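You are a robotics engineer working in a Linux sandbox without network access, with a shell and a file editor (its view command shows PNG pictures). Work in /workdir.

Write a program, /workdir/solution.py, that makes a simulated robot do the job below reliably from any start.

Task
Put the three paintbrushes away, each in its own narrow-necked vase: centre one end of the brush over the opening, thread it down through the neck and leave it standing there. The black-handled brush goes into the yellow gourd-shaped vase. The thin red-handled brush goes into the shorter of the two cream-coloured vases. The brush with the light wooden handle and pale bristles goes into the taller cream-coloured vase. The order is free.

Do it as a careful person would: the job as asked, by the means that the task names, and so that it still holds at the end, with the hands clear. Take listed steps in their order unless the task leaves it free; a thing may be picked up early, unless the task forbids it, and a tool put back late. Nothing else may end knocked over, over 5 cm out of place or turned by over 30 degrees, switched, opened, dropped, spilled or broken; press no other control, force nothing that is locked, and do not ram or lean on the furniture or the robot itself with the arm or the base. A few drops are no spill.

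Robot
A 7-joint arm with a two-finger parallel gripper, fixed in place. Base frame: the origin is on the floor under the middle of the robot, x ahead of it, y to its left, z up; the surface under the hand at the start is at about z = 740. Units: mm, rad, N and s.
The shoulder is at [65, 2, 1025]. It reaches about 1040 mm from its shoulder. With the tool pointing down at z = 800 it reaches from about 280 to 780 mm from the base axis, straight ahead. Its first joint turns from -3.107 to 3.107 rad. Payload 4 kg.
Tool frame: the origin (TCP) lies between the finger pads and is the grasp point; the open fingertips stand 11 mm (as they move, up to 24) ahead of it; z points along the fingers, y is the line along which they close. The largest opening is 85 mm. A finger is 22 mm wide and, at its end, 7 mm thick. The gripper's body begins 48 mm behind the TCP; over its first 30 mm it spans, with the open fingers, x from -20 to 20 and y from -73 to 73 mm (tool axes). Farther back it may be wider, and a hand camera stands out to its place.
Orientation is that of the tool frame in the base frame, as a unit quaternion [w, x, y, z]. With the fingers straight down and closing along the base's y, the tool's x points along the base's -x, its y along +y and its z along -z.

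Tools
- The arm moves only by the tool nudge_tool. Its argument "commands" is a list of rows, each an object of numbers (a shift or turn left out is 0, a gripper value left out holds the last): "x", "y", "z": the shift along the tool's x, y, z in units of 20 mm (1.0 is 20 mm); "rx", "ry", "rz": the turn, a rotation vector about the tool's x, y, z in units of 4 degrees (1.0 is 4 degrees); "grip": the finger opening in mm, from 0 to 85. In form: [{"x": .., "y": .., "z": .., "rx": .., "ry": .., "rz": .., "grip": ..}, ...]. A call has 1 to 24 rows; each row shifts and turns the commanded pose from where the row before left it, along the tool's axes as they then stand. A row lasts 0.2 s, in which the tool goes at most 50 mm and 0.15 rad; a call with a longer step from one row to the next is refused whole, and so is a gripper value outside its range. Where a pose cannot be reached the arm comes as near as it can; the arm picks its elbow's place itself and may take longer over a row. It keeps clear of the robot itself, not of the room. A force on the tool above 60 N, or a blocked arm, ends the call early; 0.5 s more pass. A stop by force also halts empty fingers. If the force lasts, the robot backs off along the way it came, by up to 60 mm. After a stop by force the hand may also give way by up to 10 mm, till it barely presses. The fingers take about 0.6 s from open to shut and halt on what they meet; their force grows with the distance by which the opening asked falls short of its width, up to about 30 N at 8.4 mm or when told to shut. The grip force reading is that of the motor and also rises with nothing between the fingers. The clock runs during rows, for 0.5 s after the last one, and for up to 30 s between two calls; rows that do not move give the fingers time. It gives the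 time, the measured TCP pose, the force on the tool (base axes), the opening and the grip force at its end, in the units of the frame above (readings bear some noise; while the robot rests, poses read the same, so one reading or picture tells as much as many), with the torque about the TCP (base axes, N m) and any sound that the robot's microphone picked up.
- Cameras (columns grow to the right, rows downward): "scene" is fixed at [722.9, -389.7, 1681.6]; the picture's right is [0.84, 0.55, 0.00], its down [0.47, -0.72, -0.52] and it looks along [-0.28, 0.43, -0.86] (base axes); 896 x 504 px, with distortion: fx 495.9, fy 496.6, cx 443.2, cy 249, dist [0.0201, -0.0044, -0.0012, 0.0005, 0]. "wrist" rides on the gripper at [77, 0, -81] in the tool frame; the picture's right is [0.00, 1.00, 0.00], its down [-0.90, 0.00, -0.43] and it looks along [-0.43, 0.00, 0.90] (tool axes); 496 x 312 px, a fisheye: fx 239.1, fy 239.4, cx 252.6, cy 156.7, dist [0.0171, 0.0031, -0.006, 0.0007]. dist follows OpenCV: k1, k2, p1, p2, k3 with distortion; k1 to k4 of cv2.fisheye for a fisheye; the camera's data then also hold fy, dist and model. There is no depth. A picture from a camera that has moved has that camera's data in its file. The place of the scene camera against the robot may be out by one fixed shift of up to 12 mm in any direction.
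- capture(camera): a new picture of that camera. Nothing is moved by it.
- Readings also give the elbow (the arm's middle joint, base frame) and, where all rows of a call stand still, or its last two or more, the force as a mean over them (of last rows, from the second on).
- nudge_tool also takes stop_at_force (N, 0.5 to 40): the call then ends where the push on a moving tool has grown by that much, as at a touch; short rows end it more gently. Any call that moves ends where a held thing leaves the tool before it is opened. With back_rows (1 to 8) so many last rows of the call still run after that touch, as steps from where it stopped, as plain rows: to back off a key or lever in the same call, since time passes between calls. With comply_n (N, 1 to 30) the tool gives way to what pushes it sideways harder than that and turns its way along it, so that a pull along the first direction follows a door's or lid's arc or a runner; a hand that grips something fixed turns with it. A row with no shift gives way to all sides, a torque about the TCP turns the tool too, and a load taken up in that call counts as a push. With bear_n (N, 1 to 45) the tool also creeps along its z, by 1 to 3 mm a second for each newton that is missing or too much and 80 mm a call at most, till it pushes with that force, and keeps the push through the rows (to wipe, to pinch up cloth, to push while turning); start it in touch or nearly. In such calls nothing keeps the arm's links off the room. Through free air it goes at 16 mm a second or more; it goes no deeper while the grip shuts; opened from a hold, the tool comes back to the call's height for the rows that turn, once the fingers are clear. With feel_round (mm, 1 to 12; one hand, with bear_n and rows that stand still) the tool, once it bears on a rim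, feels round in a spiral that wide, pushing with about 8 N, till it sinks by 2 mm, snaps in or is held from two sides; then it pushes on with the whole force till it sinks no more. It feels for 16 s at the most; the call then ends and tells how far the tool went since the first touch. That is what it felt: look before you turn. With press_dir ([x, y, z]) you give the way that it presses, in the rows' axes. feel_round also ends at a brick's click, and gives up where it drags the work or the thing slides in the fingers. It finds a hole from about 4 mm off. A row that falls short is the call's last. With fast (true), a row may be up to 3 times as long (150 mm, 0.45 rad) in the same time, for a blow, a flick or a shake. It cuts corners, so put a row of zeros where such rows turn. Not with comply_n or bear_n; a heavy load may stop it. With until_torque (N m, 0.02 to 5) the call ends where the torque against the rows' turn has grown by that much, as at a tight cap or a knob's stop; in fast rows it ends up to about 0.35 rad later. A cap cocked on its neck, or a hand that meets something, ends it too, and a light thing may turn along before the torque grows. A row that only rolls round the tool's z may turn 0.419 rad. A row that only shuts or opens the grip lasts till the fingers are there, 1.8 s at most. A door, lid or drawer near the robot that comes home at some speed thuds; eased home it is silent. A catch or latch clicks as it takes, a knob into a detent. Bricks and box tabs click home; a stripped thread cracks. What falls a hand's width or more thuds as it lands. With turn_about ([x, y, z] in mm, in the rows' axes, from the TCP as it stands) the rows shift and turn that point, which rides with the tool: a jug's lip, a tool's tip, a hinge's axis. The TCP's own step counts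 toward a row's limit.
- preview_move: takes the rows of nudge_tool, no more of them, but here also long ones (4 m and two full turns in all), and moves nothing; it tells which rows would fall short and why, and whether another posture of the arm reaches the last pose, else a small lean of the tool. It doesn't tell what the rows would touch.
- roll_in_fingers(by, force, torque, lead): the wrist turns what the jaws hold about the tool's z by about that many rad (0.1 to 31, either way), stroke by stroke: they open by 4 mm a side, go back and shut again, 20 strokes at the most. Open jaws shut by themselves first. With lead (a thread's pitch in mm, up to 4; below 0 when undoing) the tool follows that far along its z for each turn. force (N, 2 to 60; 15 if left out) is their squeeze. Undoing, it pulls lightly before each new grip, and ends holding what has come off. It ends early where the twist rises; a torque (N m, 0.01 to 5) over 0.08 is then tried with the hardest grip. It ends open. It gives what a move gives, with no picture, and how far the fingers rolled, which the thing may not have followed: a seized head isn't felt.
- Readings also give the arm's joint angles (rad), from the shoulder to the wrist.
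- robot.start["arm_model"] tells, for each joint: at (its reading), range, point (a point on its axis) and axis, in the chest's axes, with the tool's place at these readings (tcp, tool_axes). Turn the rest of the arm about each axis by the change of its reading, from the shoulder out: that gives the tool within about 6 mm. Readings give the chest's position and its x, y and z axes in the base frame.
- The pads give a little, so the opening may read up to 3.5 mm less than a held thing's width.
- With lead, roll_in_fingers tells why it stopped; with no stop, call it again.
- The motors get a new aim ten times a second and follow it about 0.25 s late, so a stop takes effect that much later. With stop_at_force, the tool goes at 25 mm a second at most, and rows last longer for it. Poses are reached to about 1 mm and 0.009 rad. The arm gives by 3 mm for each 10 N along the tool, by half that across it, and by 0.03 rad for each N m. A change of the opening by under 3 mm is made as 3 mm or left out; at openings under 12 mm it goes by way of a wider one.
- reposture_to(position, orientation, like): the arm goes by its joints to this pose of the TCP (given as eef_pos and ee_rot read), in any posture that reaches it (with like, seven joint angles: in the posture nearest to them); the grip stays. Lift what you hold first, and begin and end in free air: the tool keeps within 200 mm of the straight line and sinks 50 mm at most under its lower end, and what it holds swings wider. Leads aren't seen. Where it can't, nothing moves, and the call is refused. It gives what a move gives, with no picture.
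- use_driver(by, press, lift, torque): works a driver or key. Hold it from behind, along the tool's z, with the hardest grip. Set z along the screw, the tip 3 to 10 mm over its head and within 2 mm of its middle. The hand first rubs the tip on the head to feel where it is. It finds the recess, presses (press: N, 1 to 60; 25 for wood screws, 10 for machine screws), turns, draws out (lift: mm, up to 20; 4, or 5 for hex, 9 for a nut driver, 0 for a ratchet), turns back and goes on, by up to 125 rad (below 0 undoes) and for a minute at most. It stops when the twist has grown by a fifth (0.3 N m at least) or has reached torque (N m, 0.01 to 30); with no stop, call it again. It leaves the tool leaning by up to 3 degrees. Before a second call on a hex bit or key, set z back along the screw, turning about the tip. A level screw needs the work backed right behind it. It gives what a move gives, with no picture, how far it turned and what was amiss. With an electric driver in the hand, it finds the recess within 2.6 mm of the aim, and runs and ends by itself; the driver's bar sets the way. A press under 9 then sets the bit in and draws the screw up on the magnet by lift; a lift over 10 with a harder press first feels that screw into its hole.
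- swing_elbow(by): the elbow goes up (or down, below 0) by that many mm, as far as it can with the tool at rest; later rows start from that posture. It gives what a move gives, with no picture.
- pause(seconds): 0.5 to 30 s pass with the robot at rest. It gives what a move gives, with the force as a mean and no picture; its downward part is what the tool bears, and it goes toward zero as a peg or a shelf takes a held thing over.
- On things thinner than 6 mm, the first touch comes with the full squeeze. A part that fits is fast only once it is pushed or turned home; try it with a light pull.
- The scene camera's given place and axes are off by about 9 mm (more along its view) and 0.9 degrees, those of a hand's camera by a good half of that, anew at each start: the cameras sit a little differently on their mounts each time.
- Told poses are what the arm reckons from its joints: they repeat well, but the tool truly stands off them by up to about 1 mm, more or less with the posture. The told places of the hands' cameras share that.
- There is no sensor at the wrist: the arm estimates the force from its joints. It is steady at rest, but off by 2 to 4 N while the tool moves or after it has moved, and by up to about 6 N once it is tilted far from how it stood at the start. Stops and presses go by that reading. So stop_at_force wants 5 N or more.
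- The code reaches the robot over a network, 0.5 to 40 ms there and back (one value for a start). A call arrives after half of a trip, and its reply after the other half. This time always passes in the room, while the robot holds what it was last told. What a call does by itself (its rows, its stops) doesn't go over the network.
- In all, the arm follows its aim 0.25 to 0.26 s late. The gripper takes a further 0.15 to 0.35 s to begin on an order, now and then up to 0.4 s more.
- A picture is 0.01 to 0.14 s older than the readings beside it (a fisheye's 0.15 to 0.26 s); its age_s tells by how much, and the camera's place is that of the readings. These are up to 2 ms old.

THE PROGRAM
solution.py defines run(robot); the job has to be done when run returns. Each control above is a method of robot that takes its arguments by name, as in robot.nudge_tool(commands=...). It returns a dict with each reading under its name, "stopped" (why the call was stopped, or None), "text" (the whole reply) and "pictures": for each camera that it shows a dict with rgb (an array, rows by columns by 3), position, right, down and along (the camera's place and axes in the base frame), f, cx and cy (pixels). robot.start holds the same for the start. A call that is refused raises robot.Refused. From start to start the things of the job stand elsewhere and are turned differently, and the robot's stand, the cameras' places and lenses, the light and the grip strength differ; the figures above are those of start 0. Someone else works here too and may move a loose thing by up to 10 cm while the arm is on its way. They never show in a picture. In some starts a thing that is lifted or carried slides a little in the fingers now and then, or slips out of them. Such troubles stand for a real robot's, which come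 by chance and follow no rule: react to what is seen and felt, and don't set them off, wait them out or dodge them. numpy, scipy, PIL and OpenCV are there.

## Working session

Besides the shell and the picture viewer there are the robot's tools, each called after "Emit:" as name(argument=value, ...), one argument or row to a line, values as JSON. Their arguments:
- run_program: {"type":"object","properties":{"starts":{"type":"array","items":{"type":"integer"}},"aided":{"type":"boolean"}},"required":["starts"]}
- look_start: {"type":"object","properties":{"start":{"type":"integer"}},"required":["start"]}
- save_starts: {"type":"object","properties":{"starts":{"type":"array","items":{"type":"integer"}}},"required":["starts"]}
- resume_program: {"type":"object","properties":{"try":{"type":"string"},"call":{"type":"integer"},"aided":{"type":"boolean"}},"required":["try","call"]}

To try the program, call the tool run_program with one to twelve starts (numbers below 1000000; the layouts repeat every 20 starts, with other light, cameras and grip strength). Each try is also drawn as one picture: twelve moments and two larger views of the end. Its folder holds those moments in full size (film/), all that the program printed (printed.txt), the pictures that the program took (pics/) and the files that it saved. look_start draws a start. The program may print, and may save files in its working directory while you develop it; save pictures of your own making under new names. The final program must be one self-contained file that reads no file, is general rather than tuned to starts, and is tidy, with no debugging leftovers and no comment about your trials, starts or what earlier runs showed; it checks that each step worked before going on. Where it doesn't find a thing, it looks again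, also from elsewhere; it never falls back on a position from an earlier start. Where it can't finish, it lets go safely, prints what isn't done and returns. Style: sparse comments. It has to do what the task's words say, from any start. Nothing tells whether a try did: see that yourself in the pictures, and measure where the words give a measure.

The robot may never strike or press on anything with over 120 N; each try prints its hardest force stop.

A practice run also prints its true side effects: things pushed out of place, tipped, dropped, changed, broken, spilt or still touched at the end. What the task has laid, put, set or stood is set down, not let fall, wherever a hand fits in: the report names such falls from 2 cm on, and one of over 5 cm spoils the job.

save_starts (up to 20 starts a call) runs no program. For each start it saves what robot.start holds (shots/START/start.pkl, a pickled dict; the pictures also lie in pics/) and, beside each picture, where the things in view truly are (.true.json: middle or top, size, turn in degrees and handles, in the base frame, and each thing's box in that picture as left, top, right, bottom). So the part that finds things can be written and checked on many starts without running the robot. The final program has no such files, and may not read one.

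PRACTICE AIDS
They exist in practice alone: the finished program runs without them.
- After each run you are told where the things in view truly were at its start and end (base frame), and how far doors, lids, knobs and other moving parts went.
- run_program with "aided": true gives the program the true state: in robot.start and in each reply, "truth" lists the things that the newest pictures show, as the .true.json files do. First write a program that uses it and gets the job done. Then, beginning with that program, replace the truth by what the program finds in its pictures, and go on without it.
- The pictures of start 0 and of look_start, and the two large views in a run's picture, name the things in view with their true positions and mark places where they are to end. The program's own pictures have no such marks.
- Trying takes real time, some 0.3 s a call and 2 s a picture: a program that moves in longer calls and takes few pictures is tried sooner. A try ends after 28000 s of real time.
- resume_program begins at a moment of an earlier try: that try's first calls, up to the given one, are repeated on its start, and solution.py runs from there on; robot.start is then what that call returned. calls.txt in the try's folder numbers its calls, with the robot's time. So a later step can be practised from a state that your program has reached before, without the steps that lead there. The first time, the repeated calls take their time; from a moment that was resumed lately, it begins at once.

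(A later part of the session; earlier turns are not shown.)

```bash
cd /workdir/dev; ls; cat build.sh; wc -l p_*.py; cat p_head.py p_plan.py p_arm.py
```

```text
all.py
askew_test.py
base.py
build.sh
cam.py
caps.py
data.py
data2.py
dbg.py
e1.py
e2.py
e3.py
e4.py
edge_test.py
ends.png
ends.py
ends016.png
kin.py
lib0.py
mined.pkl
mined0.pkl
miss.png
misses.py
mounts.pkl
o0.txt
o1.txt
old10
old11
old7
old8
old9
p_arm.py
p_brush.py
p_head.py
p_hold.py
p_job.py
p_plan.py
p_vase.py
p_view.py
pairs.pkl
parts.pkl
r1.py
r2.py
sheet.py
show.py
sol_008.py
strips.pkl
sw.py
sweeps2.pkl
t1.py
t10.py
t11.py
t12.py
t13.py
t14.py
t2.py
t3.py
t4.py
t5.py
t6.py
t7.py
t8.py
t9.py
t_feas.py
tidy.py
truthlib.py
u1.py
u2.py
u3.py
v1.py
v2.py
v3.py
v4.py
v5.py
v6.py
v7.py
v8.py
w1.py
w2.py
w3.py
w4.py
w5.py
w6.py
w7.py
w8.py
w9.py
x.png
x1.py
x2.py
y1.py
y10.py
y11.py
y2.py
y3.py
y4.py
y5.py
y6.py
y7.py
y8.py
y9.py
z1.py
z2.py
z3.pkl
z3.py
z4.py
z5.py
z6.py
#!/bin/bash
cd /workdir/dev
cat p_head.py p_plan.py p_arm.py p_view.py p_vase.py p_brush.py p_hold.py p_job.py > all.py
if [ "$1" = final ]; then grep -v '\.dbg' all.py > ../solution.py; else cat all.py dbg.py > ../solution.py; fi
python -m py_compile ../solution.py && wc -l all.py
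   73 p_arm.py
  124 p_brush.py
   90 p_head.py
   94 p_hold.py
  424 p_job.py
  150 p_plan.py
  174 p_vase.py
   56 p_view.py
 1185 total
"""Put three paintbrushes, handle first, into their vases."""
from collections import Counter, namedtuple

import cv2
import numpy as np
from scipy.interpolate import PchipInterpolator
from scipy.optimize import least_squares
from scipy.spatial.transform import Rotation as Rot

TABLE = 739.0
UP = np.array([0.0, 0.0, 1.0])
# The area that is searched, and the x and y from which on a brush is carried well over the table.
CORNER, SIZE = np.array([200.0, -360.0]), np.array([640.0, 1080.0])
INNER = np.array([480.0, -90.0])

# Vase outlines as (height, radius) pairs.
VASES = {
    "gourd vase": dict(yellow=True, lip=15.5, throat=(136, 11.2), outline=[
        (0, 21.5), (15, 34.3), (35, 37.7), (55, 32.6), (68, 27.8), (82, 34.6), (98, 35.6), (118, 26), (135, 16.3),
        (152, 17.4)]),
    "short cream vase": dict(yellow=False, lip=16, throat=(93, 10.6), outline=[
        (0, 24), (20, 32), (38, 37.5), (60, 31), (80, 20), (98, 16.8), (117, 19.6)]),
    "tall cream vase": dict(yellow=False, lip=21.7, throat=(130, 17), outline=[
        (0, 28), (25, 35.6), (50, 43), (80, 39.7), (110, 26.6), (130, 23), (152, 25)]),
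}
CAMERA = np.array([77.0, 0.0, -81.0])
# Places to look from, as (x, y, yaw of the hand).
STATIONS = [(470, -90, 1.6), (470, 180, 1.6), (470, 450, 1.6), (560, 420, 0), (560, 170, 0), (560, -80, 0),
            (600, -140, -1.4), (580, 160, -1.2)]
OTHER_STATIONS = [(660, -180, -0.8), (660, 60, -0.6), (660, 300, -0.4), (520, 560, 0.8), (380, 330, 0.8),
                  (380, 60, 0.4), (380, -180, 0)]
YAWS = np.arange(8) * np.pi / 4
TRIES = 3
SWEEP = (70, 40, 10, -20)
MOUNT_SPREAD = np.array([4, 4, 5, 0.008, 0.008, 0.008])

# A stretch of a brush: where it ends (from the handle's tip), its half width, its two hues against the table's,
# how they shift in warmer light, and their spread.
Part = namedtuple("Part", "end half hues warmer spread")
# grip: where to hold it for threading; openings: the fingers' opening by place along it; taper: the handle's half
# width at 0 and 120 mm; edge: a flat head's half width when it stands on edge; mark: its most telling part;
# least: the lowest score that counts as found.
BRUSHES = {
    "red brush": dict(
        vase="short cream vase", grip=132, openings={0: 4, 56: 7.5, 100: 8.7, 132: 9.2, 160: 8.7, 180: 6.5},
        taper=(1.3, 4.5), mark=1, least=0.27, hue=(0, 1, -0.5), parts=[
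            Part(50, 2.5, (0.34, 0.08), (0.08, 0.06), (0.1, 0.05)),
            Part(165, 4.2, (0.43, 0.1), (0.08, 0.06), (0.09, 0.06)),
            Part(196, 3, (-0.065, -0.07), (0.05, 0.08), (0.055, 0.1)),
            Part(225, 2.5, (0.01, 0.08), (0.03, 0.05), (0.08, 0.12))]),
    "wooden brush": dict(
        vase="tall cream vase", grip=158, openings={0: 7, 70: 10, 120: 11.4, 130: 11.4, 134: 18},
        taper=(2.3, 6), edge=3, mark=2, least=0.45, parts=[
            Part(70, 3.7, (0.02, 0.13), (0.06, 0.02), (0.04, 0.045)),
            Part(143, 5.5, (0.01, 0.16), (0.09, 0.02), (0.055, 0.06)),
            Part(172, 8.5, (-0.117, -0.125), (0.02, 0.08), (0.03, 0.07)),
            Part(200, 9, (-0.123, -0.01), (0, 0.05), (0.06, 0.08))]),
    "black brush": dict(
        vase="gourd vase", grip=152, openings={0: 7, 25: 8, 72: 10.1, 114: 11.4, 130: 12},
        taper=(2, 5.3), edge=2.5, mark=3, least=0.29, parts=[
            Part(60, 3, (-0.01, -0.02), (0.07, 0.13), (0.022, 0.04)),
            Part(100, 4.5, (0.01, 0.03), (0.07, 0.16), (0.028, 0.055)),
            Part(134, 5, (0.035, 0.08), (0.04, 0.11), (0.035, 0.07)),
            Part(163, 5, (-0.105, -0.13), (0.01, 0.06), (0.025, 0.05)),
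            Part(190, 5, (0, -0.044), (0.025, 0.04), (0.023, 0.028))]),
}

# Distance from the handle's tip, camera toward the bristles (1) or the tip (-1), the tool's lean, and its yaw
# against the brush.
Grasp = namedtuple("Grasp", "along side lean twist", defaults=[0.0])


class Setback(Exception):
    """A step did not work out."""


def heading(angle):
    return np.array([np.cos(angle), np.sin(angle), 0.0])


def tool_axes(yaw, lean):
    """Fingers down, camera side toward yaw; a positive lean lowers the camera side."""
    x = heading(yaw) * np.cos(lean) - UP * np.sin(lean)
    z = -UP * np.cos(lean) - heading(yaw) * np.sin(lean)
    return np.column_stack([x, np.cross(z, x), z])


def turn_between(a, b):
    return Rot.from_matrix(a.T @ b).as_rotvec()


def hand_spheres():
    paired = [(6, 23, 15, 9), (-6, 23, 15, 9), (0, 25, 2, 14), (0, 33, -22, 20), (0, 41, -45, 22),
              (0, 49, -70, 22), (0, 20, -80, 30), (62, 24, -160, 27), (-38, 8, -109, 24)]
    single = [(85, 0, -107, 22), (60, 0, -122, 12)] + [(0, 0, z, 41) for z in range(-125, -260, -30)]
    return np.array(paired + [(x, -y, z, r) for x, y, z, r in paired] + single, float)


class Planner:
    """Kinematics, and clearance of the arm from what stands on the table."""

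    def __init__(self, start):
        model = start["arm_model"]
        chest, axes = np.array(start["chest position"]), np.array(start["chest axes"])
        self.home, self.limits = np.array(model["at"]), np.array(model["range"])
        self.points = np.array(model["point"]) @ axes + chest
        self.axes = np.array(model["axis"]) @ axes
        self.axes /= np.linalg.norm(self.axes, axis=1, keepdims=True)
        self.tcp = np.array(model["tcp"]) @ axes + chest
        self.tool = Rot.from_matrix((np.array(model["tool_axes"]) @ axes).T).as_matrix()
        self.cross = np.array([np.cross(np.eye(3), a) for a in self.axes])
        self.hand = hand_spheres()
        self.load = np.zeros((0, 4))
        self.obstacles, self.far_side = {}, 765.0
        self.rng = np.random.default_rng(0)

    def forward(self, q):
        q = np.atleast_2d(q) - self.home
        R, t = np.tile(np.eye(3), (len(q), 1, 1)), np.zeros((len(q), 3))
        points, axes = np.empty((2, len(q), 7, 3))
        for j, K in enumerate(self.cross):
            points[:, j], axes[:, j] = R @ self.points[j] + t, R @ self.axes[j]
            a = q[:, j, None, None]
            R = R @ (np.eye(3) + np.sin(a) * K + (1 - np.cos(a)) * (K @ K))
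            t = points[:, j] - R @ self.points[j]
        return R @ self.tcp + t, R @ self.tool, points, axes

    def inverse(self, p, R, q, steps=30, margin=0.1):
        q = np.array(np.atleast_2d(q), float)
        for _ in range(steps):
            at, axes_at, points, axes = self.forward(q)
            D = R @ axes_at.transpose(0, 2, 1)
            error = np.hstack([(p - at) / 400, Rot.from_matrix(D).as_rotvec()])
            J = np.concatenate([np.cross(axes, at[:, None] - points) / 400, axes], 2)
            dq = (J @ np.linalg.solve(J.transpose(0, 2, 1) @ J + 1e-3 * np.eye(6), error[..., None]))[..., 0]
            dq /= np.maximum(1, 2 * np.abs(dq).max(1, keepdims=True))
            q = np.clip(q + dq, self.limits[:, 0] + margin, self.limits[:, 1] - margin)
        return q, np.linalg.norm(error, axis=1) < 2e-3

    def gap(self, centres, radii, ignore=None):
        """Least distance of sets of spheres from the vases and from the clutter at the far side."""
        height = centres[..., 2] - TABLE
        far = np.stack([self.far_side - centres[..., 0], height - 150])
        gap = np.where(far.max(0) > 0, np.linalg.norm(np.maximum(far, 0), axis=0), far.max(0))
        for name, (xy, outline) in self.obstacles.items():
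            if name != ignore:
                out = np.linalg.norm(centres[..., :2] - xy, axis=-1)[..., None] - outline[:, 1]
                gap = np.minimum(gap, np.hypot(np.maximum(out, 0), height[..., None] - outline[:, 0]).min(-1))
        return (gap - radii).min(-1)

    def hand_gap(self, p, R, ignore=None):
        spheres = np.vstack([self.hand, self.load])
        return self.gap(p[..., None, :] + spheres[:, :3] @ np.swapaxes(R, -1, -2), spheres[:, 3], ignore)

    def arm_gap(self, q):
        points = self.forward(q)[2]
        t = np.linspace(0, 1, 7)[:, None]
        centres = np.hstack([points[:, a, None] * (1 - t) + points[:, b, None] * t for a, b in ((1, 3), (3, 5))])
        return np.minimum(self.gap(centres, 55), centres[..., 2].min(1) - TABLE - 90)

    def postures(self, paths, now):
        """Postures that carry the tool along whole paths of poses: (cost, path index, first posture)."""
        seeds = []
        for path in paths:
            p = path[0][0]
            turn = np.arctan2(p[1], p[0] - self.points[0, 0])
            seeds.append(now)
            for swing, roll, bend in np.ndindex(3, 3, 2):
                seeds.append([turn + 0.4 * (swing - 1), 0.6, 0.7 * (swing - 1), 1.5, 2.0 * (roll - 1), 2 * bend - 1, 0])
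        q = np.array(seeds, float)
        index = np.repeat(np.arange(len(paths)), len(q) // len(paths))
        first, cost = None, np.zeros(len(q))
        for k in range(len(paths[0])):
            p = np.array([path[k][0] for path in paths])[index]
            R = np.array([path[k][1] for path in paths])[index]
            if k == 0:
                q = self.inverse(p, R, q, 12, -10)[0]
                q = (q + np.pi) % (2 * np.pi) - np.pi
            before = q
            q, ok = self.inverse(p, R, q, 12, 0.15 if k == 0 else 0.0)
            slack = np.minimum(q - self.limits[:, 0], self.limits[:, 1] - q).min(1)
            ok &= (slack > 0.1) & (q[:, 3] > 0.3)
            if k == 0:
                first = q
            else:
                ok &= np.abs(q - before).max(1) < 0.7
                cost += np.abs(q - before).max(1)
            ok[ok] = self.arm_gap(q[ok]) > 15 if ok.any() else []
            weak = [4, 2, 2] @ np.maximum([0.4 - slack, 0.6 - q[:, 3], 0.4 - np.abs(q[:, 5])], 0)
            cost += (weak + 0.5 * np.abs(q[:, 2]) + 0.5 * np.maximum(np.abs(q[:, 0]) - 1.5, 0)) * 3 / len(paths[0])
            q, first, cost, index = q[ok], first[ok], cost[ok], index[ok]
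            if not len(q):
                return []
        travel = np.abs(first - now)
        cost += 0.5 * travel.max(1) + 0.1 * travel.sum(1)
        return [(cost[i], index[i], first[i]) for i in np.argsort(cost)]

    def overhang(self, p, R):
        """How far the load's middle lies beyond the inner part of the table, toward the near and right edges."""
        if not len(self.load):
            return np.zeros(2)
        return np.maximum(INNER - (p + R @ self.load[:, :3].mean(0))[:, :2], 0).max(0)

    def route(self, start, goal, leeway):
        """Joint-space waypoints that keep the hand clear and its load over the table, or None."""
        ends = self.forward([start, goal])
        need = min(20, self.hand_gap(ends[0], ends[1]).min() - 2)
        floor = min(TABLE + 170, self.lowest(ends[0], ends[1]).min() - 10)
        overhang = self.overhang(ends[0], ends[1]) + leeway

        def clear(a, b):
            q = np.linspace(a, b, int(np.abs(b - a).max() / 0.04) + 2)
            p, R = self.forward(q)[:2]
            return (self.lowest(p, R).min() > floor and np.hypot(*(p[:, :2] - self.points[0, :2]).T).min() > 130
                    and np.all(self.overhang(p, R) < overhang)
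                    and self.hand_gap(p, R).min() > need and self.arm_gap(q).min() > 5)

        if clear(start, goal):
            return [goal]
        for spread in (0.2, 0.4, 0.8):
            share = self.rng.uniform(0.2, 0.8, (80, 1))
            vias = start + share * (goal - start) + self.rng.normal(0, spread, (80, 7))
            vias = np.clip(vias, self.limits[:, 0] + 0.15, self.limits[:, 1] - 0.15)
            for via in sorted(vias, key=lambda v: np.linalg.norm(v - start) + np.linalg.norm(goal - v)):
                if clear(start, via) and clear(via, goal):
                    return [via, goal]
        return None

    def lowest(self, p, R):
        spheres = np.vstack([self.hand, self.load])
        return p[..., 2] + (R[..., 2, :] @ spheres[:, :3].T - spheres[:, 3]).min(-1)

    def legs(self, a, b):
        """Cut a joint move into pieces in which the tool goes nearly straight."""
        p = self.forward(np.linspace(a, b, 15))[0]
        bow = np.linalg.norm(p - np.linspace(p[0], p[-1], 15), axis=1).max()
        if bow < 130 and p[:, 2].min() > min(p[0, 2], p[-1, 2]) - 30:
            return [b]
        return self.legs(a, (a + b) / 2) + self.legs((a + b) / 2, b)


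class Arm:
    """Moves of the real arm, each checked against the readings."""

    def __init__(self, robot):
        self.robot = robot
        self.plan = Planner(robot.start)
        self.holding = False
        self.note(robot.start)

    def note(self, reply):
        w, x, y, z = reply["ee_rot"]
        self.p, self.R = np.array(reply["eef_pos"], float), Rot.from_quat([x, y, z, w]).as_matrix()
        self.q, self.width = np.array(reply["joint angles"], float), reply["gripper_width"]
        if self.holding and self.width < 3:
            self.holding = False
            raise Setback("it slipped out of the fingers")
        return not reply["stopped"]

    def rest(self, seconds=0.5):
        self.note(self.robot.pause(seconds=seconds))

    def grip(self, width):
        self.note(self.robot.nudge_tool(commands=[dict(grip=float(width))]))

    def line(self, p, R=None, step=25.0, **options):
        """Go straight to a pose, by at most step mm a row."""
        turn = np.zeros(3) if R is None else turn_between(self.R, R)
        count = int(max(np.linalg.norm(p - self.p) / step, np.linalg.norm(turn) / 0.1)) + 1
        rows = []
        for i in range(count):
            shift = (p - self.p) @ self.R @ Rot.from_rotvec(turn * i / count).as_matrix() / count / 20
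            values = [*shift, *np.degrees(turn) / count / 4]
            rows.append(dict(zip(("x", "y", "z", "rx", "ry", "rz"), map(float, values))))
        for i in range(0, count, 24):
            if not self.note(self.robot.nudge_tool(commands=rows[i:i + 24], **options)):
                return False
        return np.linalg.norm(p - self.p) < 6

    def lower(self, p, step, force):
        """Go down to p or till the tool meets something twice at one height; true if it got there."""
        met = None
        for _ in range(4):
            if self.line(p, step=step, stop_at_force=force):
                return True
            if met is not None and met - self.p[2] < 2:
                break
            met = self.p[2]
            self.line(self.p + 3 * UP)
        return False

    def swing(self, q, splits=3):
        """Go by the joints to a posture, in halves if the whole move is refused."""
        p, R = self.plan.forward(q)[:2]
        x, y, z, w = Rot.from_matrix(R[0]).as_quat().tolist()
        try:
            return self.note(self.robot.reposture_to(position=p[0].tolist(), orientation=[w, x, y, z], like=q.tolist()))
        except self.robot.Refused:
            return splits > 0 and self.swing((self.q + q) / 2, splits - 1) and self.swing(q, splits - 1)

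    def travel(self, q, leeway):
        route = self.plan.route(self.q, q, leeway)
        return route is not None and all(self.swing(leg) for stop in route for leg in self.plan.legs(self.q, stop))

    def enter(self, paths):
        """Travel to the start of the handiest of these paths; gives its index, or None."""
        postures = self.plan.postures(paths, self.q)[:8] if paths else []
        for leeway in (20, 70, np.inf) if self.holding else (np.inf,):
            for _, index, q in postures:
                if self.travel(q, leeway):
                    return index
        return None
```

```bash
cd /workdir/dev; cat p_hold.py p_job.py
```

```text
def hand_pose(name, pose, grasp):
    """Where the tool stands when its shut fingers touch the table round a brush that lies at pose."""
    R = tool_axes(pose[2] + grasp.twist + (np.pi if grasp.side < 0 else 0), grasp.lean)
    p = [*pose[:2], 0] + heading(pose[2]) * (grasp.along - length_of(name) / 2) - R @ [5 * np.sign(grasp.lean), 0, 21]
    p[2] = TABLE + 11 * abs(np.sin(grasp.lean)) + 24 * np.cos(grasp.lean)
    return p, R


def look_pose(target, height, yaw, side=0.0):
    """The tool's pose that puts the camera this high over a target, beside it by side times as much."""
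    R = tool_axes(yaw, -0.3)
    return target + height * (UP - side * R[:, 1]) - R @ CAMERA, R


class Held:
    """A brush in the fingers: the pinched point of its axis and the way to its tip, in the tool's frame."""

    def __init__(self, name, pose, grasp, p, R):
        self.name, self.grasp = name, grasp._replace(twist=0.0)
        pinch = [*pose[:2], TABLE + 5] + heading(pose[2]) * (grasp.along - length_of(name) / 2)
        self.pinch = (pinch - p) @ R * [1, 0, 1]
        way = -heading(pose[2]) @ R * [1, 0, 1]
        self.way = self.first_way = way / np.linalg.norm(way)
        self.tries = 0

    def spheres(self, spare=0.0):
        """Spheres that cover the brush, grown by spare times their distance from the fingers."""
        along = np.arange(0, length_of(self.name), 4.0)
        out, half = self.grasp.along - along, parts_at(self.name, along)[1].half
        return np.column_stack([self.pinch + out[:, None] * self.way, half + spare * abs(out)])

    def upright(self, tip, yaw):
        """The tool's pose in which the brush hangs straight down with its tip at this point."""
        forward = np.cross([0, 1, 0], self.way)
        forward /= np.linalg.norm(forward)
        hanging = np.column_stack([-UP, heading(yaw), np.cross(-UP, heading(yaw))])
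        R = hanging @ [self.way, forward, np.cross(self.way, forward)]
        return tip + UP * self.grasp.along - R @ self.pinch, R

    def find_tip(self, views):
        """The way to the tip, from pictures with different things behind the handle; None if it does not show."""
        view, brush = views[-1], BRUSHES[self.name]
        open_to_view = view.unhidden(view.free.shape, ())
        angles, skews = self.grasp.lean + np.radians(np.arange(-16, 32, 0.4)), np.arange(-8, 9) * 0.003
        angle, skew = (a.ravel() for a in np.meshgrid(angles, skews))
        ways = np.column_stack([-np.cos(angle), skew, np.sin(angle)])
        along = np.linspace(0, self.grasp.along - 35, 50)
        points = view.p + (self.pinch + (self.grasp.along - along)[:, None] * ways[:, None]) @ view.R.T
        uv = view.project(points)
        half = np.interp(along, (0, 120), brush["taper"]) * view.focal[0] / np.linalg.norm(points - view.eye, axis=2)
        flanks = [uv + side * (half[..., None] + 2.2) * [1, 0] for side in (1, -1)]
        if "hue" in brush:
            colour = np.mean([v.lab @ np.float32(brush["hue"]) for v in views], 0)
            ridge = sum(np.clip((sample(colour, uv) - sample(colour, flank)) / 10, 0, 0.5) for flank in flanks)
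        else:
            # The handle stays as it is while all that lies behind it changes.
            fingers = (open_to_view == 0) & (abs(np.indices(view.free.shape)[1] - view.centre[0]) < 60)
            labs = [v.lab + np.float32([16, 0, 0]) for v in views]
            labs = [lab * np.median(labs[-1][fingers, 0] / lab[fingers, 0]) for lab in labs]
            change = np.sqrt(np.var(labs, axis=0) @ np.float32([1, 0.3, 0.3]))
            beside = np.maximum(change, 4 * (cv2.erode(open_to_view, np.ones((1, 3))) == 0), dtype=np.float32)
            ridge = -np.clip(sample(change, uv) / 6 - 1, 0, 1)
            for side, flank in zip((1, -1), flanks):
                inner = sample(change, uv + side * np.maximum(half - 2, 0)[..., None] * [1, 0])
                outer = sample(beside, flank)
                ridge += np.clip((outer - inner) / (outer + 3), 0, 1)
        score = ((ridge - 0.3) * -np.gradient(uv[..., 1], axis=1)).sum(1) - 4000 * skew ** 2
        way = ways[score.argmax()] / np.linalg.norm(ways[score.argmax()])
        tip = view.project(view.p + view.R @ (self.pinch + self.grasp.along * way * [1, 0, 1]))
        self.dbg = score.max(), way, sample(open_to_view, tip + np.array([[-1, 0], [1, 0]])).min()
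        if score.max() < (10 if "hue" in brush else 15):
            return None
        if sample(open_to_view, tip + np.array([[-1, 0], [1, 0]])).min() > 0.5:
            return way
        # A finger hides the very tip, but the handle may show far enough to tell that it has not sagged.
        return self.first_way if np.linalg.norm(way - self.first_way) < 0.06 else None

    def head_marks(self, view, ways):
        """The edges that cross the brush's head, for each way it may lie."""
        out = np.arange(6, length_of(self.name) - self.grasp.along + 3, 0.25)
        tone = cv2.GaussianBlur(tones(view.lab), (0, 0), sigmaX=3, sigmaY=1)
        edges = unlike(np.gradient(tone, axis=0), np.float32([0.12, 0.02, 0.03]))
        marks = sample(edges, view.project(view.p + (self.pinch - out[:, None] * ways[:, None]) @ view.R.T))
        marks -= marks.mean(1, keepdims=True)
        return marks / (np.linalg.norm(marks, axis=1, keepdims=True) + 1e-9)

    def slid(self, before, after):
        """Whether the head has turned in the fingers between two pictures."""
        angles = np.radians(np.arange(-60, 61) / 4)
        ways = Rot.from_rotvec(angles[:, None] * [0, 1, 0]).apply(self.way)
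        alike = self.head_marks(after, ways) @ self.head_marks(before, self.way[None])[0]
        return alike.max() > max(alike[abs(angles) < 0.03].max() + 0.2, 0.85)


def near(pose, other, distance):
    return np.linalg.norm(pose[:2] - other[:2]) < distance and np.cos(pose[2] - other[2]) > 0.99


def head_grasps(name):
    """Grasps from which the brush can be threaded, the best first."""
    return [Grasp(BRUSHES[name]["grip"], 1, np.radians(lean)) for lean in (22, 17, 28)]


def other_grasps(name):
    """Sets of grasps that serve to move the brush, those near its balance point first."""
    return [[Grasp(length_of(name) * share, side, np.radians(lean))
             for share in shares for side in (1, -1) for lean in leans]
            for shares in ((0.6,), (0.5, 0.7), (0.38, 0.8), (0.25, 0.88), (0.13,))
            for leans in ((0, 12, -12), (25, -25))]


def askew_grasps(name):
    """Sets of grasps that turn the brush as the fingers shut; they reach one that lies far out and crosswise."""
    return [[Grasp(length_of(name) * share, side, np.radians(lean), np.radians(twist))
             for share in (0.6, 0.45) for side in (1, -1) for lean in (28, -28) for twist in (by, -by)]
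            for by in (20, 35, 50)]


class Job:
    def __init__(self, robot):
        self.arm = Arm(robot)
        self.plan = self.arm.plan
        self.mount = np.zeros(6)
        self.vases, self.lying, self.filled, self.missed = {}, {}, set(), []
        self.unseen, self.known = Counter(), set()
        self.tone = self.map = self.clutter = self.held = self.empty = None

    def picture(self):
        arm = self.arm
        arm.rest()
        picture = arm.robot.capture(camera="wrist")["pictures"]["wrist"]
        return View(picture, arm.p, arm.R, arm.width, self.mount, self.held.spheres() if self.held else ())

    def look(self, xy, height, yaws=YAWS, side=0.0):
        """A picture from over a point of the table, or None if the hand cannot get there."""
        poses = [look_pose(np.array([*xy, TABLE]), height, yaw, side) for yaw in yaws]
        if self.arm.enter([[pose] for pose in poses if self.plan.hand_gap(*pose) > 15]) is None:
            return None
        return self.picture()

    def inspect(self, xy, height, side=0.0):
        """Look at a place, and follow up any vase in view that is not where it was."""
        view = self.look(xy, height, side=side)
        for name, place in list(self.vases.items()) if view else ():
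            match = vase_match(view, name, place)
            if match is not None and match < 0.3 and self.unseen[name] < 4:
                self.seek_vase(name)
        return view

    def survey(self, stations):
        return [view for x, y, yaw in stations if (view := self.look((x, y), 450, yaw + np.array([0, 0.3, -0.3])))]

    def note_vase(self, name, xy):
        outline = OUTLINES[name]
        if name in self.filled:
            top, end = outline[-1, 0], next(length_of(b) for b in BRUSHES if BRUSHES[b]["vase"] == name) + 10
            outline = np.vstack([outline, [(h, 20 + (h - top) / 4) for h in np.arange(top + 4, end, 4)]])
        self.vases[name], self.plan.obstacles[name], self.unseen[name] = xy, (xy, outline), 0
        self.plan.far_side = max(self.plan.far_side, xy[0] + 50)

    def get_bearings(self):
        """Find the vases, the camera's true mount and the brushes."""
        views = []
        for stations in (STATIONS, OTHER_STATIONS):
            views += self.survey(stations)
            spots = {name: spots for name in VASES if (spots := spot_vase(views, name, CORNER, SIZE))}
            for name, xy in (calibrate(spots, self.mount) if spots else {}).items():
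                if sum((vase_match(view, name, xy) or 0) > 0.45 for view in views) >= 2:
                    self.note_vase(name, xy)
            if len(self.vases) == len(VASES):
                break
        else:
            print("Not all vases were found.")
        if not views:
            raise Setback("the table could not be looked at")
        self.tone = table_tone(views)
        self.find_brushes(views)
        self.clutter = self.map

    def find_brushes(self, views):
        self.map, self.lying = TableMap(views, CORNER, SIZE, self.tone, self.plan.obstacles), {}
        for name in self.left():
            if (pose := self.spot(self.map, name)[0]) is not None:
                self.lying[name] = pose

    def spot(self, table, name):
        """Where a map shows the brush, or None, and whether it shows plainly."""
        least = BRUSHES[name]["least"]
        for score, pose in table.find(name, self.lying):
            # Once the brush is known, a thing that lay elsewhere from the start is only a look-alike.
            if score > least and not (name in self.known and self.clutter.refine(name, pose)[0] > 0.6 * score):
                return pose, score > least + 0.12
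        return None, False

    def left(self):
        return [name for name in BRUSHES if BRUSHES[name]["vase"] not in self.filled]

    def locate(self, name):
        """Find a brush where it was last, or else by looking all over the table."""
        for stations in ((), STATIONS, OTHER_STATIONS):
            if views := self.survey(stations):
                self.find_brushes(views)
            if name in self.lying and (pose := self.look_closely(name, self.lying.pop(name))) is not None:
                self.lying[name], self.plan.far_side = pose, max(self.plan.far_side, min(pose[0] + 80, 800))
                return True
        return False

    def look_closely(self, name, last):
        """The brush's pose near its last one, from above and, if that leaves doubt, from two sides too; or None."""
        views = []
        for side in (0, 0.5, -0.5):
            views += filter(None, [self.inspect(last[:2], 330, side)])
            if not views:
                continue
            pose, plain = self.spot(TableMap(views, last[:2] - 230, (460, 460), self.tone, self.plan.obstacles), name)
            if plain and name not in self.known:
                self.known.add(name)
                for place in (last, pose):
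                    self.clutter.seen[self.clutter.distance(None, {name: place}) < 15] = 0
            if pose is not None and (plain or side < 0 or near(pose, last, 12)):
                return pose
        return None

    def seek_vase(self, name):
        """Find a vase again that is not where it was."""
        xy, views = self.vases[name], []
        for side in (0.4, -0.4, 0.2, -0.2):
            views += filter(None, [self.look(xy, 470, side=side)])
            spots = spot_vase(views, name, xy - 160, np.array([320, 320]))
            if len(spots) >= 2:
                place = fit_vases([(view, name) for view, _ in spots], {name: spots[0][1]}, (4, 3, 2))[name]
                if max(vase_match(view, name, place) or 0 for view, _ in spots) > 0.42:
                    return self.note_vase(name, place)
        self.unseen[name] += 1

    def face(self, name):
        """A picture that shows the vase where it is known to be."""
        for side in (0.3, -0.3, 0.2, -0.2):
            view = self.inspect(self.vases[name], 450, side)
            if view and (vase_match(view, name, self.vases[name]) or 0) > 0.35:
                self.note_vase(name, fit_vases([(view, name)], {name: self.vases[name]}, (4, 2))[name])
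                return view
        raise Setback(f"the {name} was not found")

    def pick_paths(self, name, pose, grasps, margin):
        """The grasps that keep the hand clear, each with its path down to the table."""
        options = []
        for grasp in grasps:
            p, R = hand_pose(name, pose, grasp)
            path = [(p + UP * height, R) for height in (190, 130, 90, 60, 30, 0)]
            if min(self.plan.hand_gap(*step) for step in path) > margin:
                options.append((grasp, path))
        return options

    def hover(self, name):
        """Go over the brush, ready for the best grasp that can be made and has not failed twice; gives it."""
        pose = self.lying[name]
        missed = np.array([grasp.along for other, grasp, _ in self.missed if near(pose, other, 12)])
        choices = [([grasp], 8) for grasp in head_grasps(name)]
        choices += [(grasps, margin) for grasps in other_grasps(name) for margin in (20, 6)]
        choices += [(grasps, 0) for grasps in other_grasps(name) + askew_grasps(name)]
        for grasps, margin in choices:
            options = self.pick_paths(name, pose, [g for g in grasps if np.sum(abs(missed - g.along) < 18) < 2], margin)
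            index = self.arm.enter([path for _, path in options])
            if index is not None:
                return options[index][0]
        raise Setback("the hand cannot get at it")

    def pick(self, name, grasp):
        """Take up the brush over which the hand hovers."""
        arm, pose = self.arm, self.lying[name]
        p, R = hand_pose(name, pose, grasp)
        places, openings = zip(*BRUSHES[name]["openings"].items())
        width = max(openings)
        # The opening tells where along the brush the fingers are; on its side it gives another, the same each time.
        expected = [np.interp(grasp.along, places, openings)]
        expected += [opening for other, _, opening in self.missed if near(pose, other, 12)]
        self.missed.append((pose, grasp, 0))
        arm.grip(width + 18)
        arm.line(p + UP * 110, R)
        if not arm.lower(p + UP * 25, 5, 12):
            raise Setback("the hand did not get down to it")
        arm.line(p + UP * 5, R, step=4, stop_at_force=8)
        touched = not arm.line(p - UP * 5, step=0.8, stop_at_force=6) and arm.p[2] > p[2] - 3
        if arm.p[2] > p[2] + 3:
            raise Setback("the fingers met something above the table")
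        arm.line(arm.p + UP * 1.2 if touched else p)
        held = Held(name, pose, grasp, arm.p, arm.R)
        arm.grip(0)
        self.missed[-1] = pose, grasp, arm.width
        if not 3.3 < arm.width < width + 2 or abs(np.array(expected) - arm.width).min() > 0.5:
            arm.grip(max(arm.width + 8, width + 18))
            raise Setback("the fingers did not shut on it")
        self.missed.clear()
        self.held, arm.holding, self.plan.load = held, True, held.spheres(0.12)
        self.lift(pose, p, R)

    def lift(self, pose, p, R):
        """Lift the held brush; if it lay near an edge, bring it in over the table where there is room."""
        inward = np.append(np.maximum(INNER - pose[:2], 0), 0)
        self.arm.line(p + UP * 20, step=8)
        for height in (40, 120) if inward.any() else ():
            low = p + UP * height
            path = np.vstack([np.linspace(low, low + inward, 10), np.linspace(low, p + UP * 190, 10) + inward])
            if self.plan.hand_gap(path, R).min() > 15:
                self.arm.line(low, R)
                self.arm.line(low + inward, R)
                p = p + inward
                break
        self.arm.line(p + UP * 190, R)

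    def let_go(self, width):
        self.held, self.arm.holding, self.plan.load = None, False, np.zeros((0, 4))
        self.arm.grip(width)

    def free_spots(self, name):
        """Poses on bare table, the roomiest first."""
        room = np.minimum(self.map.room(), self.map.distance(name, self.lying))
        poses = np.array([(x, y, yaw) for x in range(440, 620, 30) for y in range(-100, 440, 30)
                          for yaw in np.arange(12) * np.pi / 6])
        ways = np.column_stack([np.cos(poses[:, 2]), np.sin(poses[:, 2])])
        points = poses[:, None, :2] + np.linspace(-0.5, 0.5, 21)[:, None] * length_of(name) * ways[:, None]
        least = sample(room, (points - CORNER)[..., ::-1]).min(1)
        return [poses[i] for i in np.argsort(-least) if least[i] > 15]

    def laying_paths(self):
        """Ways to lay the held brush where it can be taken by its head, as (pose, path)."""
        name, load, options = self.held.name, self.plan.load, []
        self.plan.load = np.zeros((0, 4))
        for pose in self.free_spots(name):
            again = self.pick_paths(name, pose, head_grasps(name)[:1], 25)
            down = self.pick_paths(name, pose, [self.held.grasp], 25) if again else []
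            if down and self.plan.postures([again[0][1]], self.arm.q):
                options.append((pose, down[0][1]))
                if len(options) == 12:
                    break
        self.plan.load = load
        return options

    def lay_down(self):
        """Lay the held brush on bare table, or else where it came from."""
        arm, name = self.arm, self.held.name
        options = self.laying_paths()
        if options:
            known = dict(self.vases)
            self.inspect(np.mean([pose[:2] for pose, _ in options], 0), 450)
            if any(self.vases[vase] is not xy for vase, xy in known.items()):
                options = self.laying_paths()
        index = arm.enter([path for _, path in options])
        if index is None:
            p, R = hand_pose(name, self.lying[name], self.held.grasp)
            if arm.enter([[(p + UP * height, R) for height in (190, 90, 0)]]) is None:
                raise Setback("no place to lay it down was reached")
        else:
            self.lying[name], (p, R) = options[index][0], options[index][1][-1]
        arm.line(p + UP * 30, R)
        arm.lower(p + UP * 1.5, 2, 8)
        self.let_go(arm.width + 14)
        arm.line(arm.p + UP * 130)

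    def mouth(self, vase):
        return np.array([*self.vases[vase], TABLE + OUTLINES[vase][-1, 0]])

    def depth(self, vase):
        """How far under the rim the tip goes: to the floor, or till the fingers are just over the rim."""
        return min(OUTLINES[vase][-1, 0] - 6, self.held.grasp.along - 20)

    def line_up(self, vase):
        """Pass over the vase with the brush upright and see how it hangs; gives the hand's yaw and the last picture."""
        arm, held, mouth = self.arm, self.held, self.mouth(vase)
        for _ in range(4):
            options = []
            for yaw in np.radians(np.arange(0, 360, 15)):
                sweep = [held.upright(mouth + 35 * UP - back * heading(yaw), yaw) for back in SWEEP]
                down = [held.upright(mouth - depth * UP, yaw) for depth in np.linspace(0, self.depth(vase), 4)]
                p, R = down[-1]
                away = [(p - 50 * R[:, 2] + height * UP, R) for height in (20, 150)]
                if min(self.plan.hand_gap(*step, vase) for step in sweep + down + away[1:]) > 8:
                    options.append((yaw, sweep + down + away))
            index = arm.enter([path for _, path in options])
            if index is None:
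                raise Setback(f"the hand cannot get over the {vase}")
            (yaw, path), views = options[index], []
            for step in path[:len(SWEEP)]:
                arm.line(*step)
                views.append(self.picture())
            way = held.find_tip(views)
            if way is None:
                # A fresh grip sets it straight again.
                self.unseen[held.name] += 1
                if self.unseen[held.name] < 3:
                    held.tries = TRIES
                    raise Setback("its tip does not show")
                way = held.first_way
            swung, held.way = np.linalg.norm(way - held.way), way
            self.plan.load = held.spheres(0.12)
            if swung < 0.07:
                return yaw, views[-1]
        raise Setback("it could not be lined up")

    def thread(self, vase):
        """Lower the held brush through the neck, let it go and see that it stands there."""
        arm, name = self.arm, self.held.name
        self.held.tries += 1
        if self.held.tries > 1:
            self.empty = self.face(vase)
        try:
            self.insert(vase)
        except Setback as setback:
            if arm.holding:
                raise
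            print(f"{name}: {setback}")
        arm.holding = False
        arm.grip(arm.width + 8)
        self.let_go(60)
        self.lying[name] = np.array([*arm.p[:2], 0])
        self.filled.add(vase)
        self.note_vase(vase, self.vases[vase])
        arm.line(arm.p - 50 * arm.R[:, 2] + 20 * UP, step=10)
        arm.line(arm.p + 130 * UP)
        if arm.enter([[(self.empty.p, self.empty.R)]]) is None:
            print(f"{name}: the {vase} could not be looked at again")
        elif mouth_change(vase, self.empty, self.picture(), self.vases[vase]) < 0.055:
            self.filled.remove(vase)
            raise Setback(f"it does not show in the {vase}")
        del self.lying[name]

    def insert(self, vase):
        """Centre the tip over the mouth and go down; come up again if that fails."""
        yaw, lined_up = self.line_up(vase)
        over, R = self.held.upright(self.mouth(vase) + 30 * UP, yaw)
        for _ in range(2):
            self.arm.line(over, R)
        try:
            self.descend(vase, over, lined_up)
        except Setback:
            if self.arm.holding:
                self.arm.line(over, R, step=10)
            raise

    def descend(self, vase, over, lined_up):
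        """Go down from 30 mm over the rim, with a look as soon as the tip is in."""
        arm, held = self.arm, self.held
        entered = arm.lower(over - 35 * UP, 5, 8)
        view = self.picture()
        if not mouth_shows(view, vase, self.vases[vase]):
            raise Setback(f"the {vase} is not under it")
        if held.tries < TRIES and held.slid(lined_up, view):
            raise Setback("it slid in the fingers")
        goal = over - (30 + self.depth(vase)) * UP
        if entered and arm.lower((arm.p + goal) / 2, 5, 8):
            arm.lower(goal, 5, 8)
        if arm.p[2] > goal[2] + 22:
            raise Setback("it did not go down the neck")

    def rise(self):
        low = self.plan.lowest(self.arm.p, self.arm.R)
        if low < TABLE + 130:
            self.arm.line(self.arm.p + UP * (TABLE + 130 - low), step=15)

    def put_away(self, name):
        """Try till the brush is in its vase or cannot be found; it does not stay in the hand."""
        vase = BRUSHES[name]["vase"]
        for to_go in range(16, 0, -1):
            hopeless = to_go <= 2 or self.unseen[vase] >= 4
            try:
                self.rise()
                if self.held is None:
                    if hopeless:
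                        return
                    self.arm.grip(85)
                    self.empty = self.face(vase)
                    if not self.locate(name):
                        return
                    self.pick(name, self.hover(name))
                if self.held.grasp in head_grasps(name) and self.held.tries < TRIES and not hopeless:
                    return self.thread(vase)
                self.lay_down()
            except Setback as setback:
                print(f"{name}: {setback}")
                if self.held and not self.arm.holding:
                    self.lying[name] = np.array([*self.arm.p[:2], 0])
                    self.let_go(40)

    def crowding(self, name):
        if name not in self.lying:
            return np.inf
        return self.plan.hand_gap(*hand_pose(name, self.lying[name], head_grasps(name)[0]))

    def work(self):
        self.get_bearings()
        for _ in range(2):
            for name in sorted(self.left(), key=self.crowding):
                if BRUSHES[name]["vase"] in self.vases:
                    self.put_away(name)
                if self.held:
                    raise Setback(f"the {name} could not be put down")

    def finish(self):
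        """Set down what is still held, right under the hand, and draw the hand back."""
        if self.held:
            self.arm.holding = False
            self.arm.lower(np.append(self.arm.p[:2], TABLE + 26), 5, 8)
            self.let_go(self.arm.width + 14)
        self.rise()


def run(robot):
    job = Job(robot)
    for step in (job.work, job.finish):
        try:
            step()
        except (Setback, robot.Refused) as trouble:
            print(f"Stopped: {trouble}")
    for name in job.left():
        print(f"Not done: the {name} is not in the {BRUSHES[name]['vase']}.")
```

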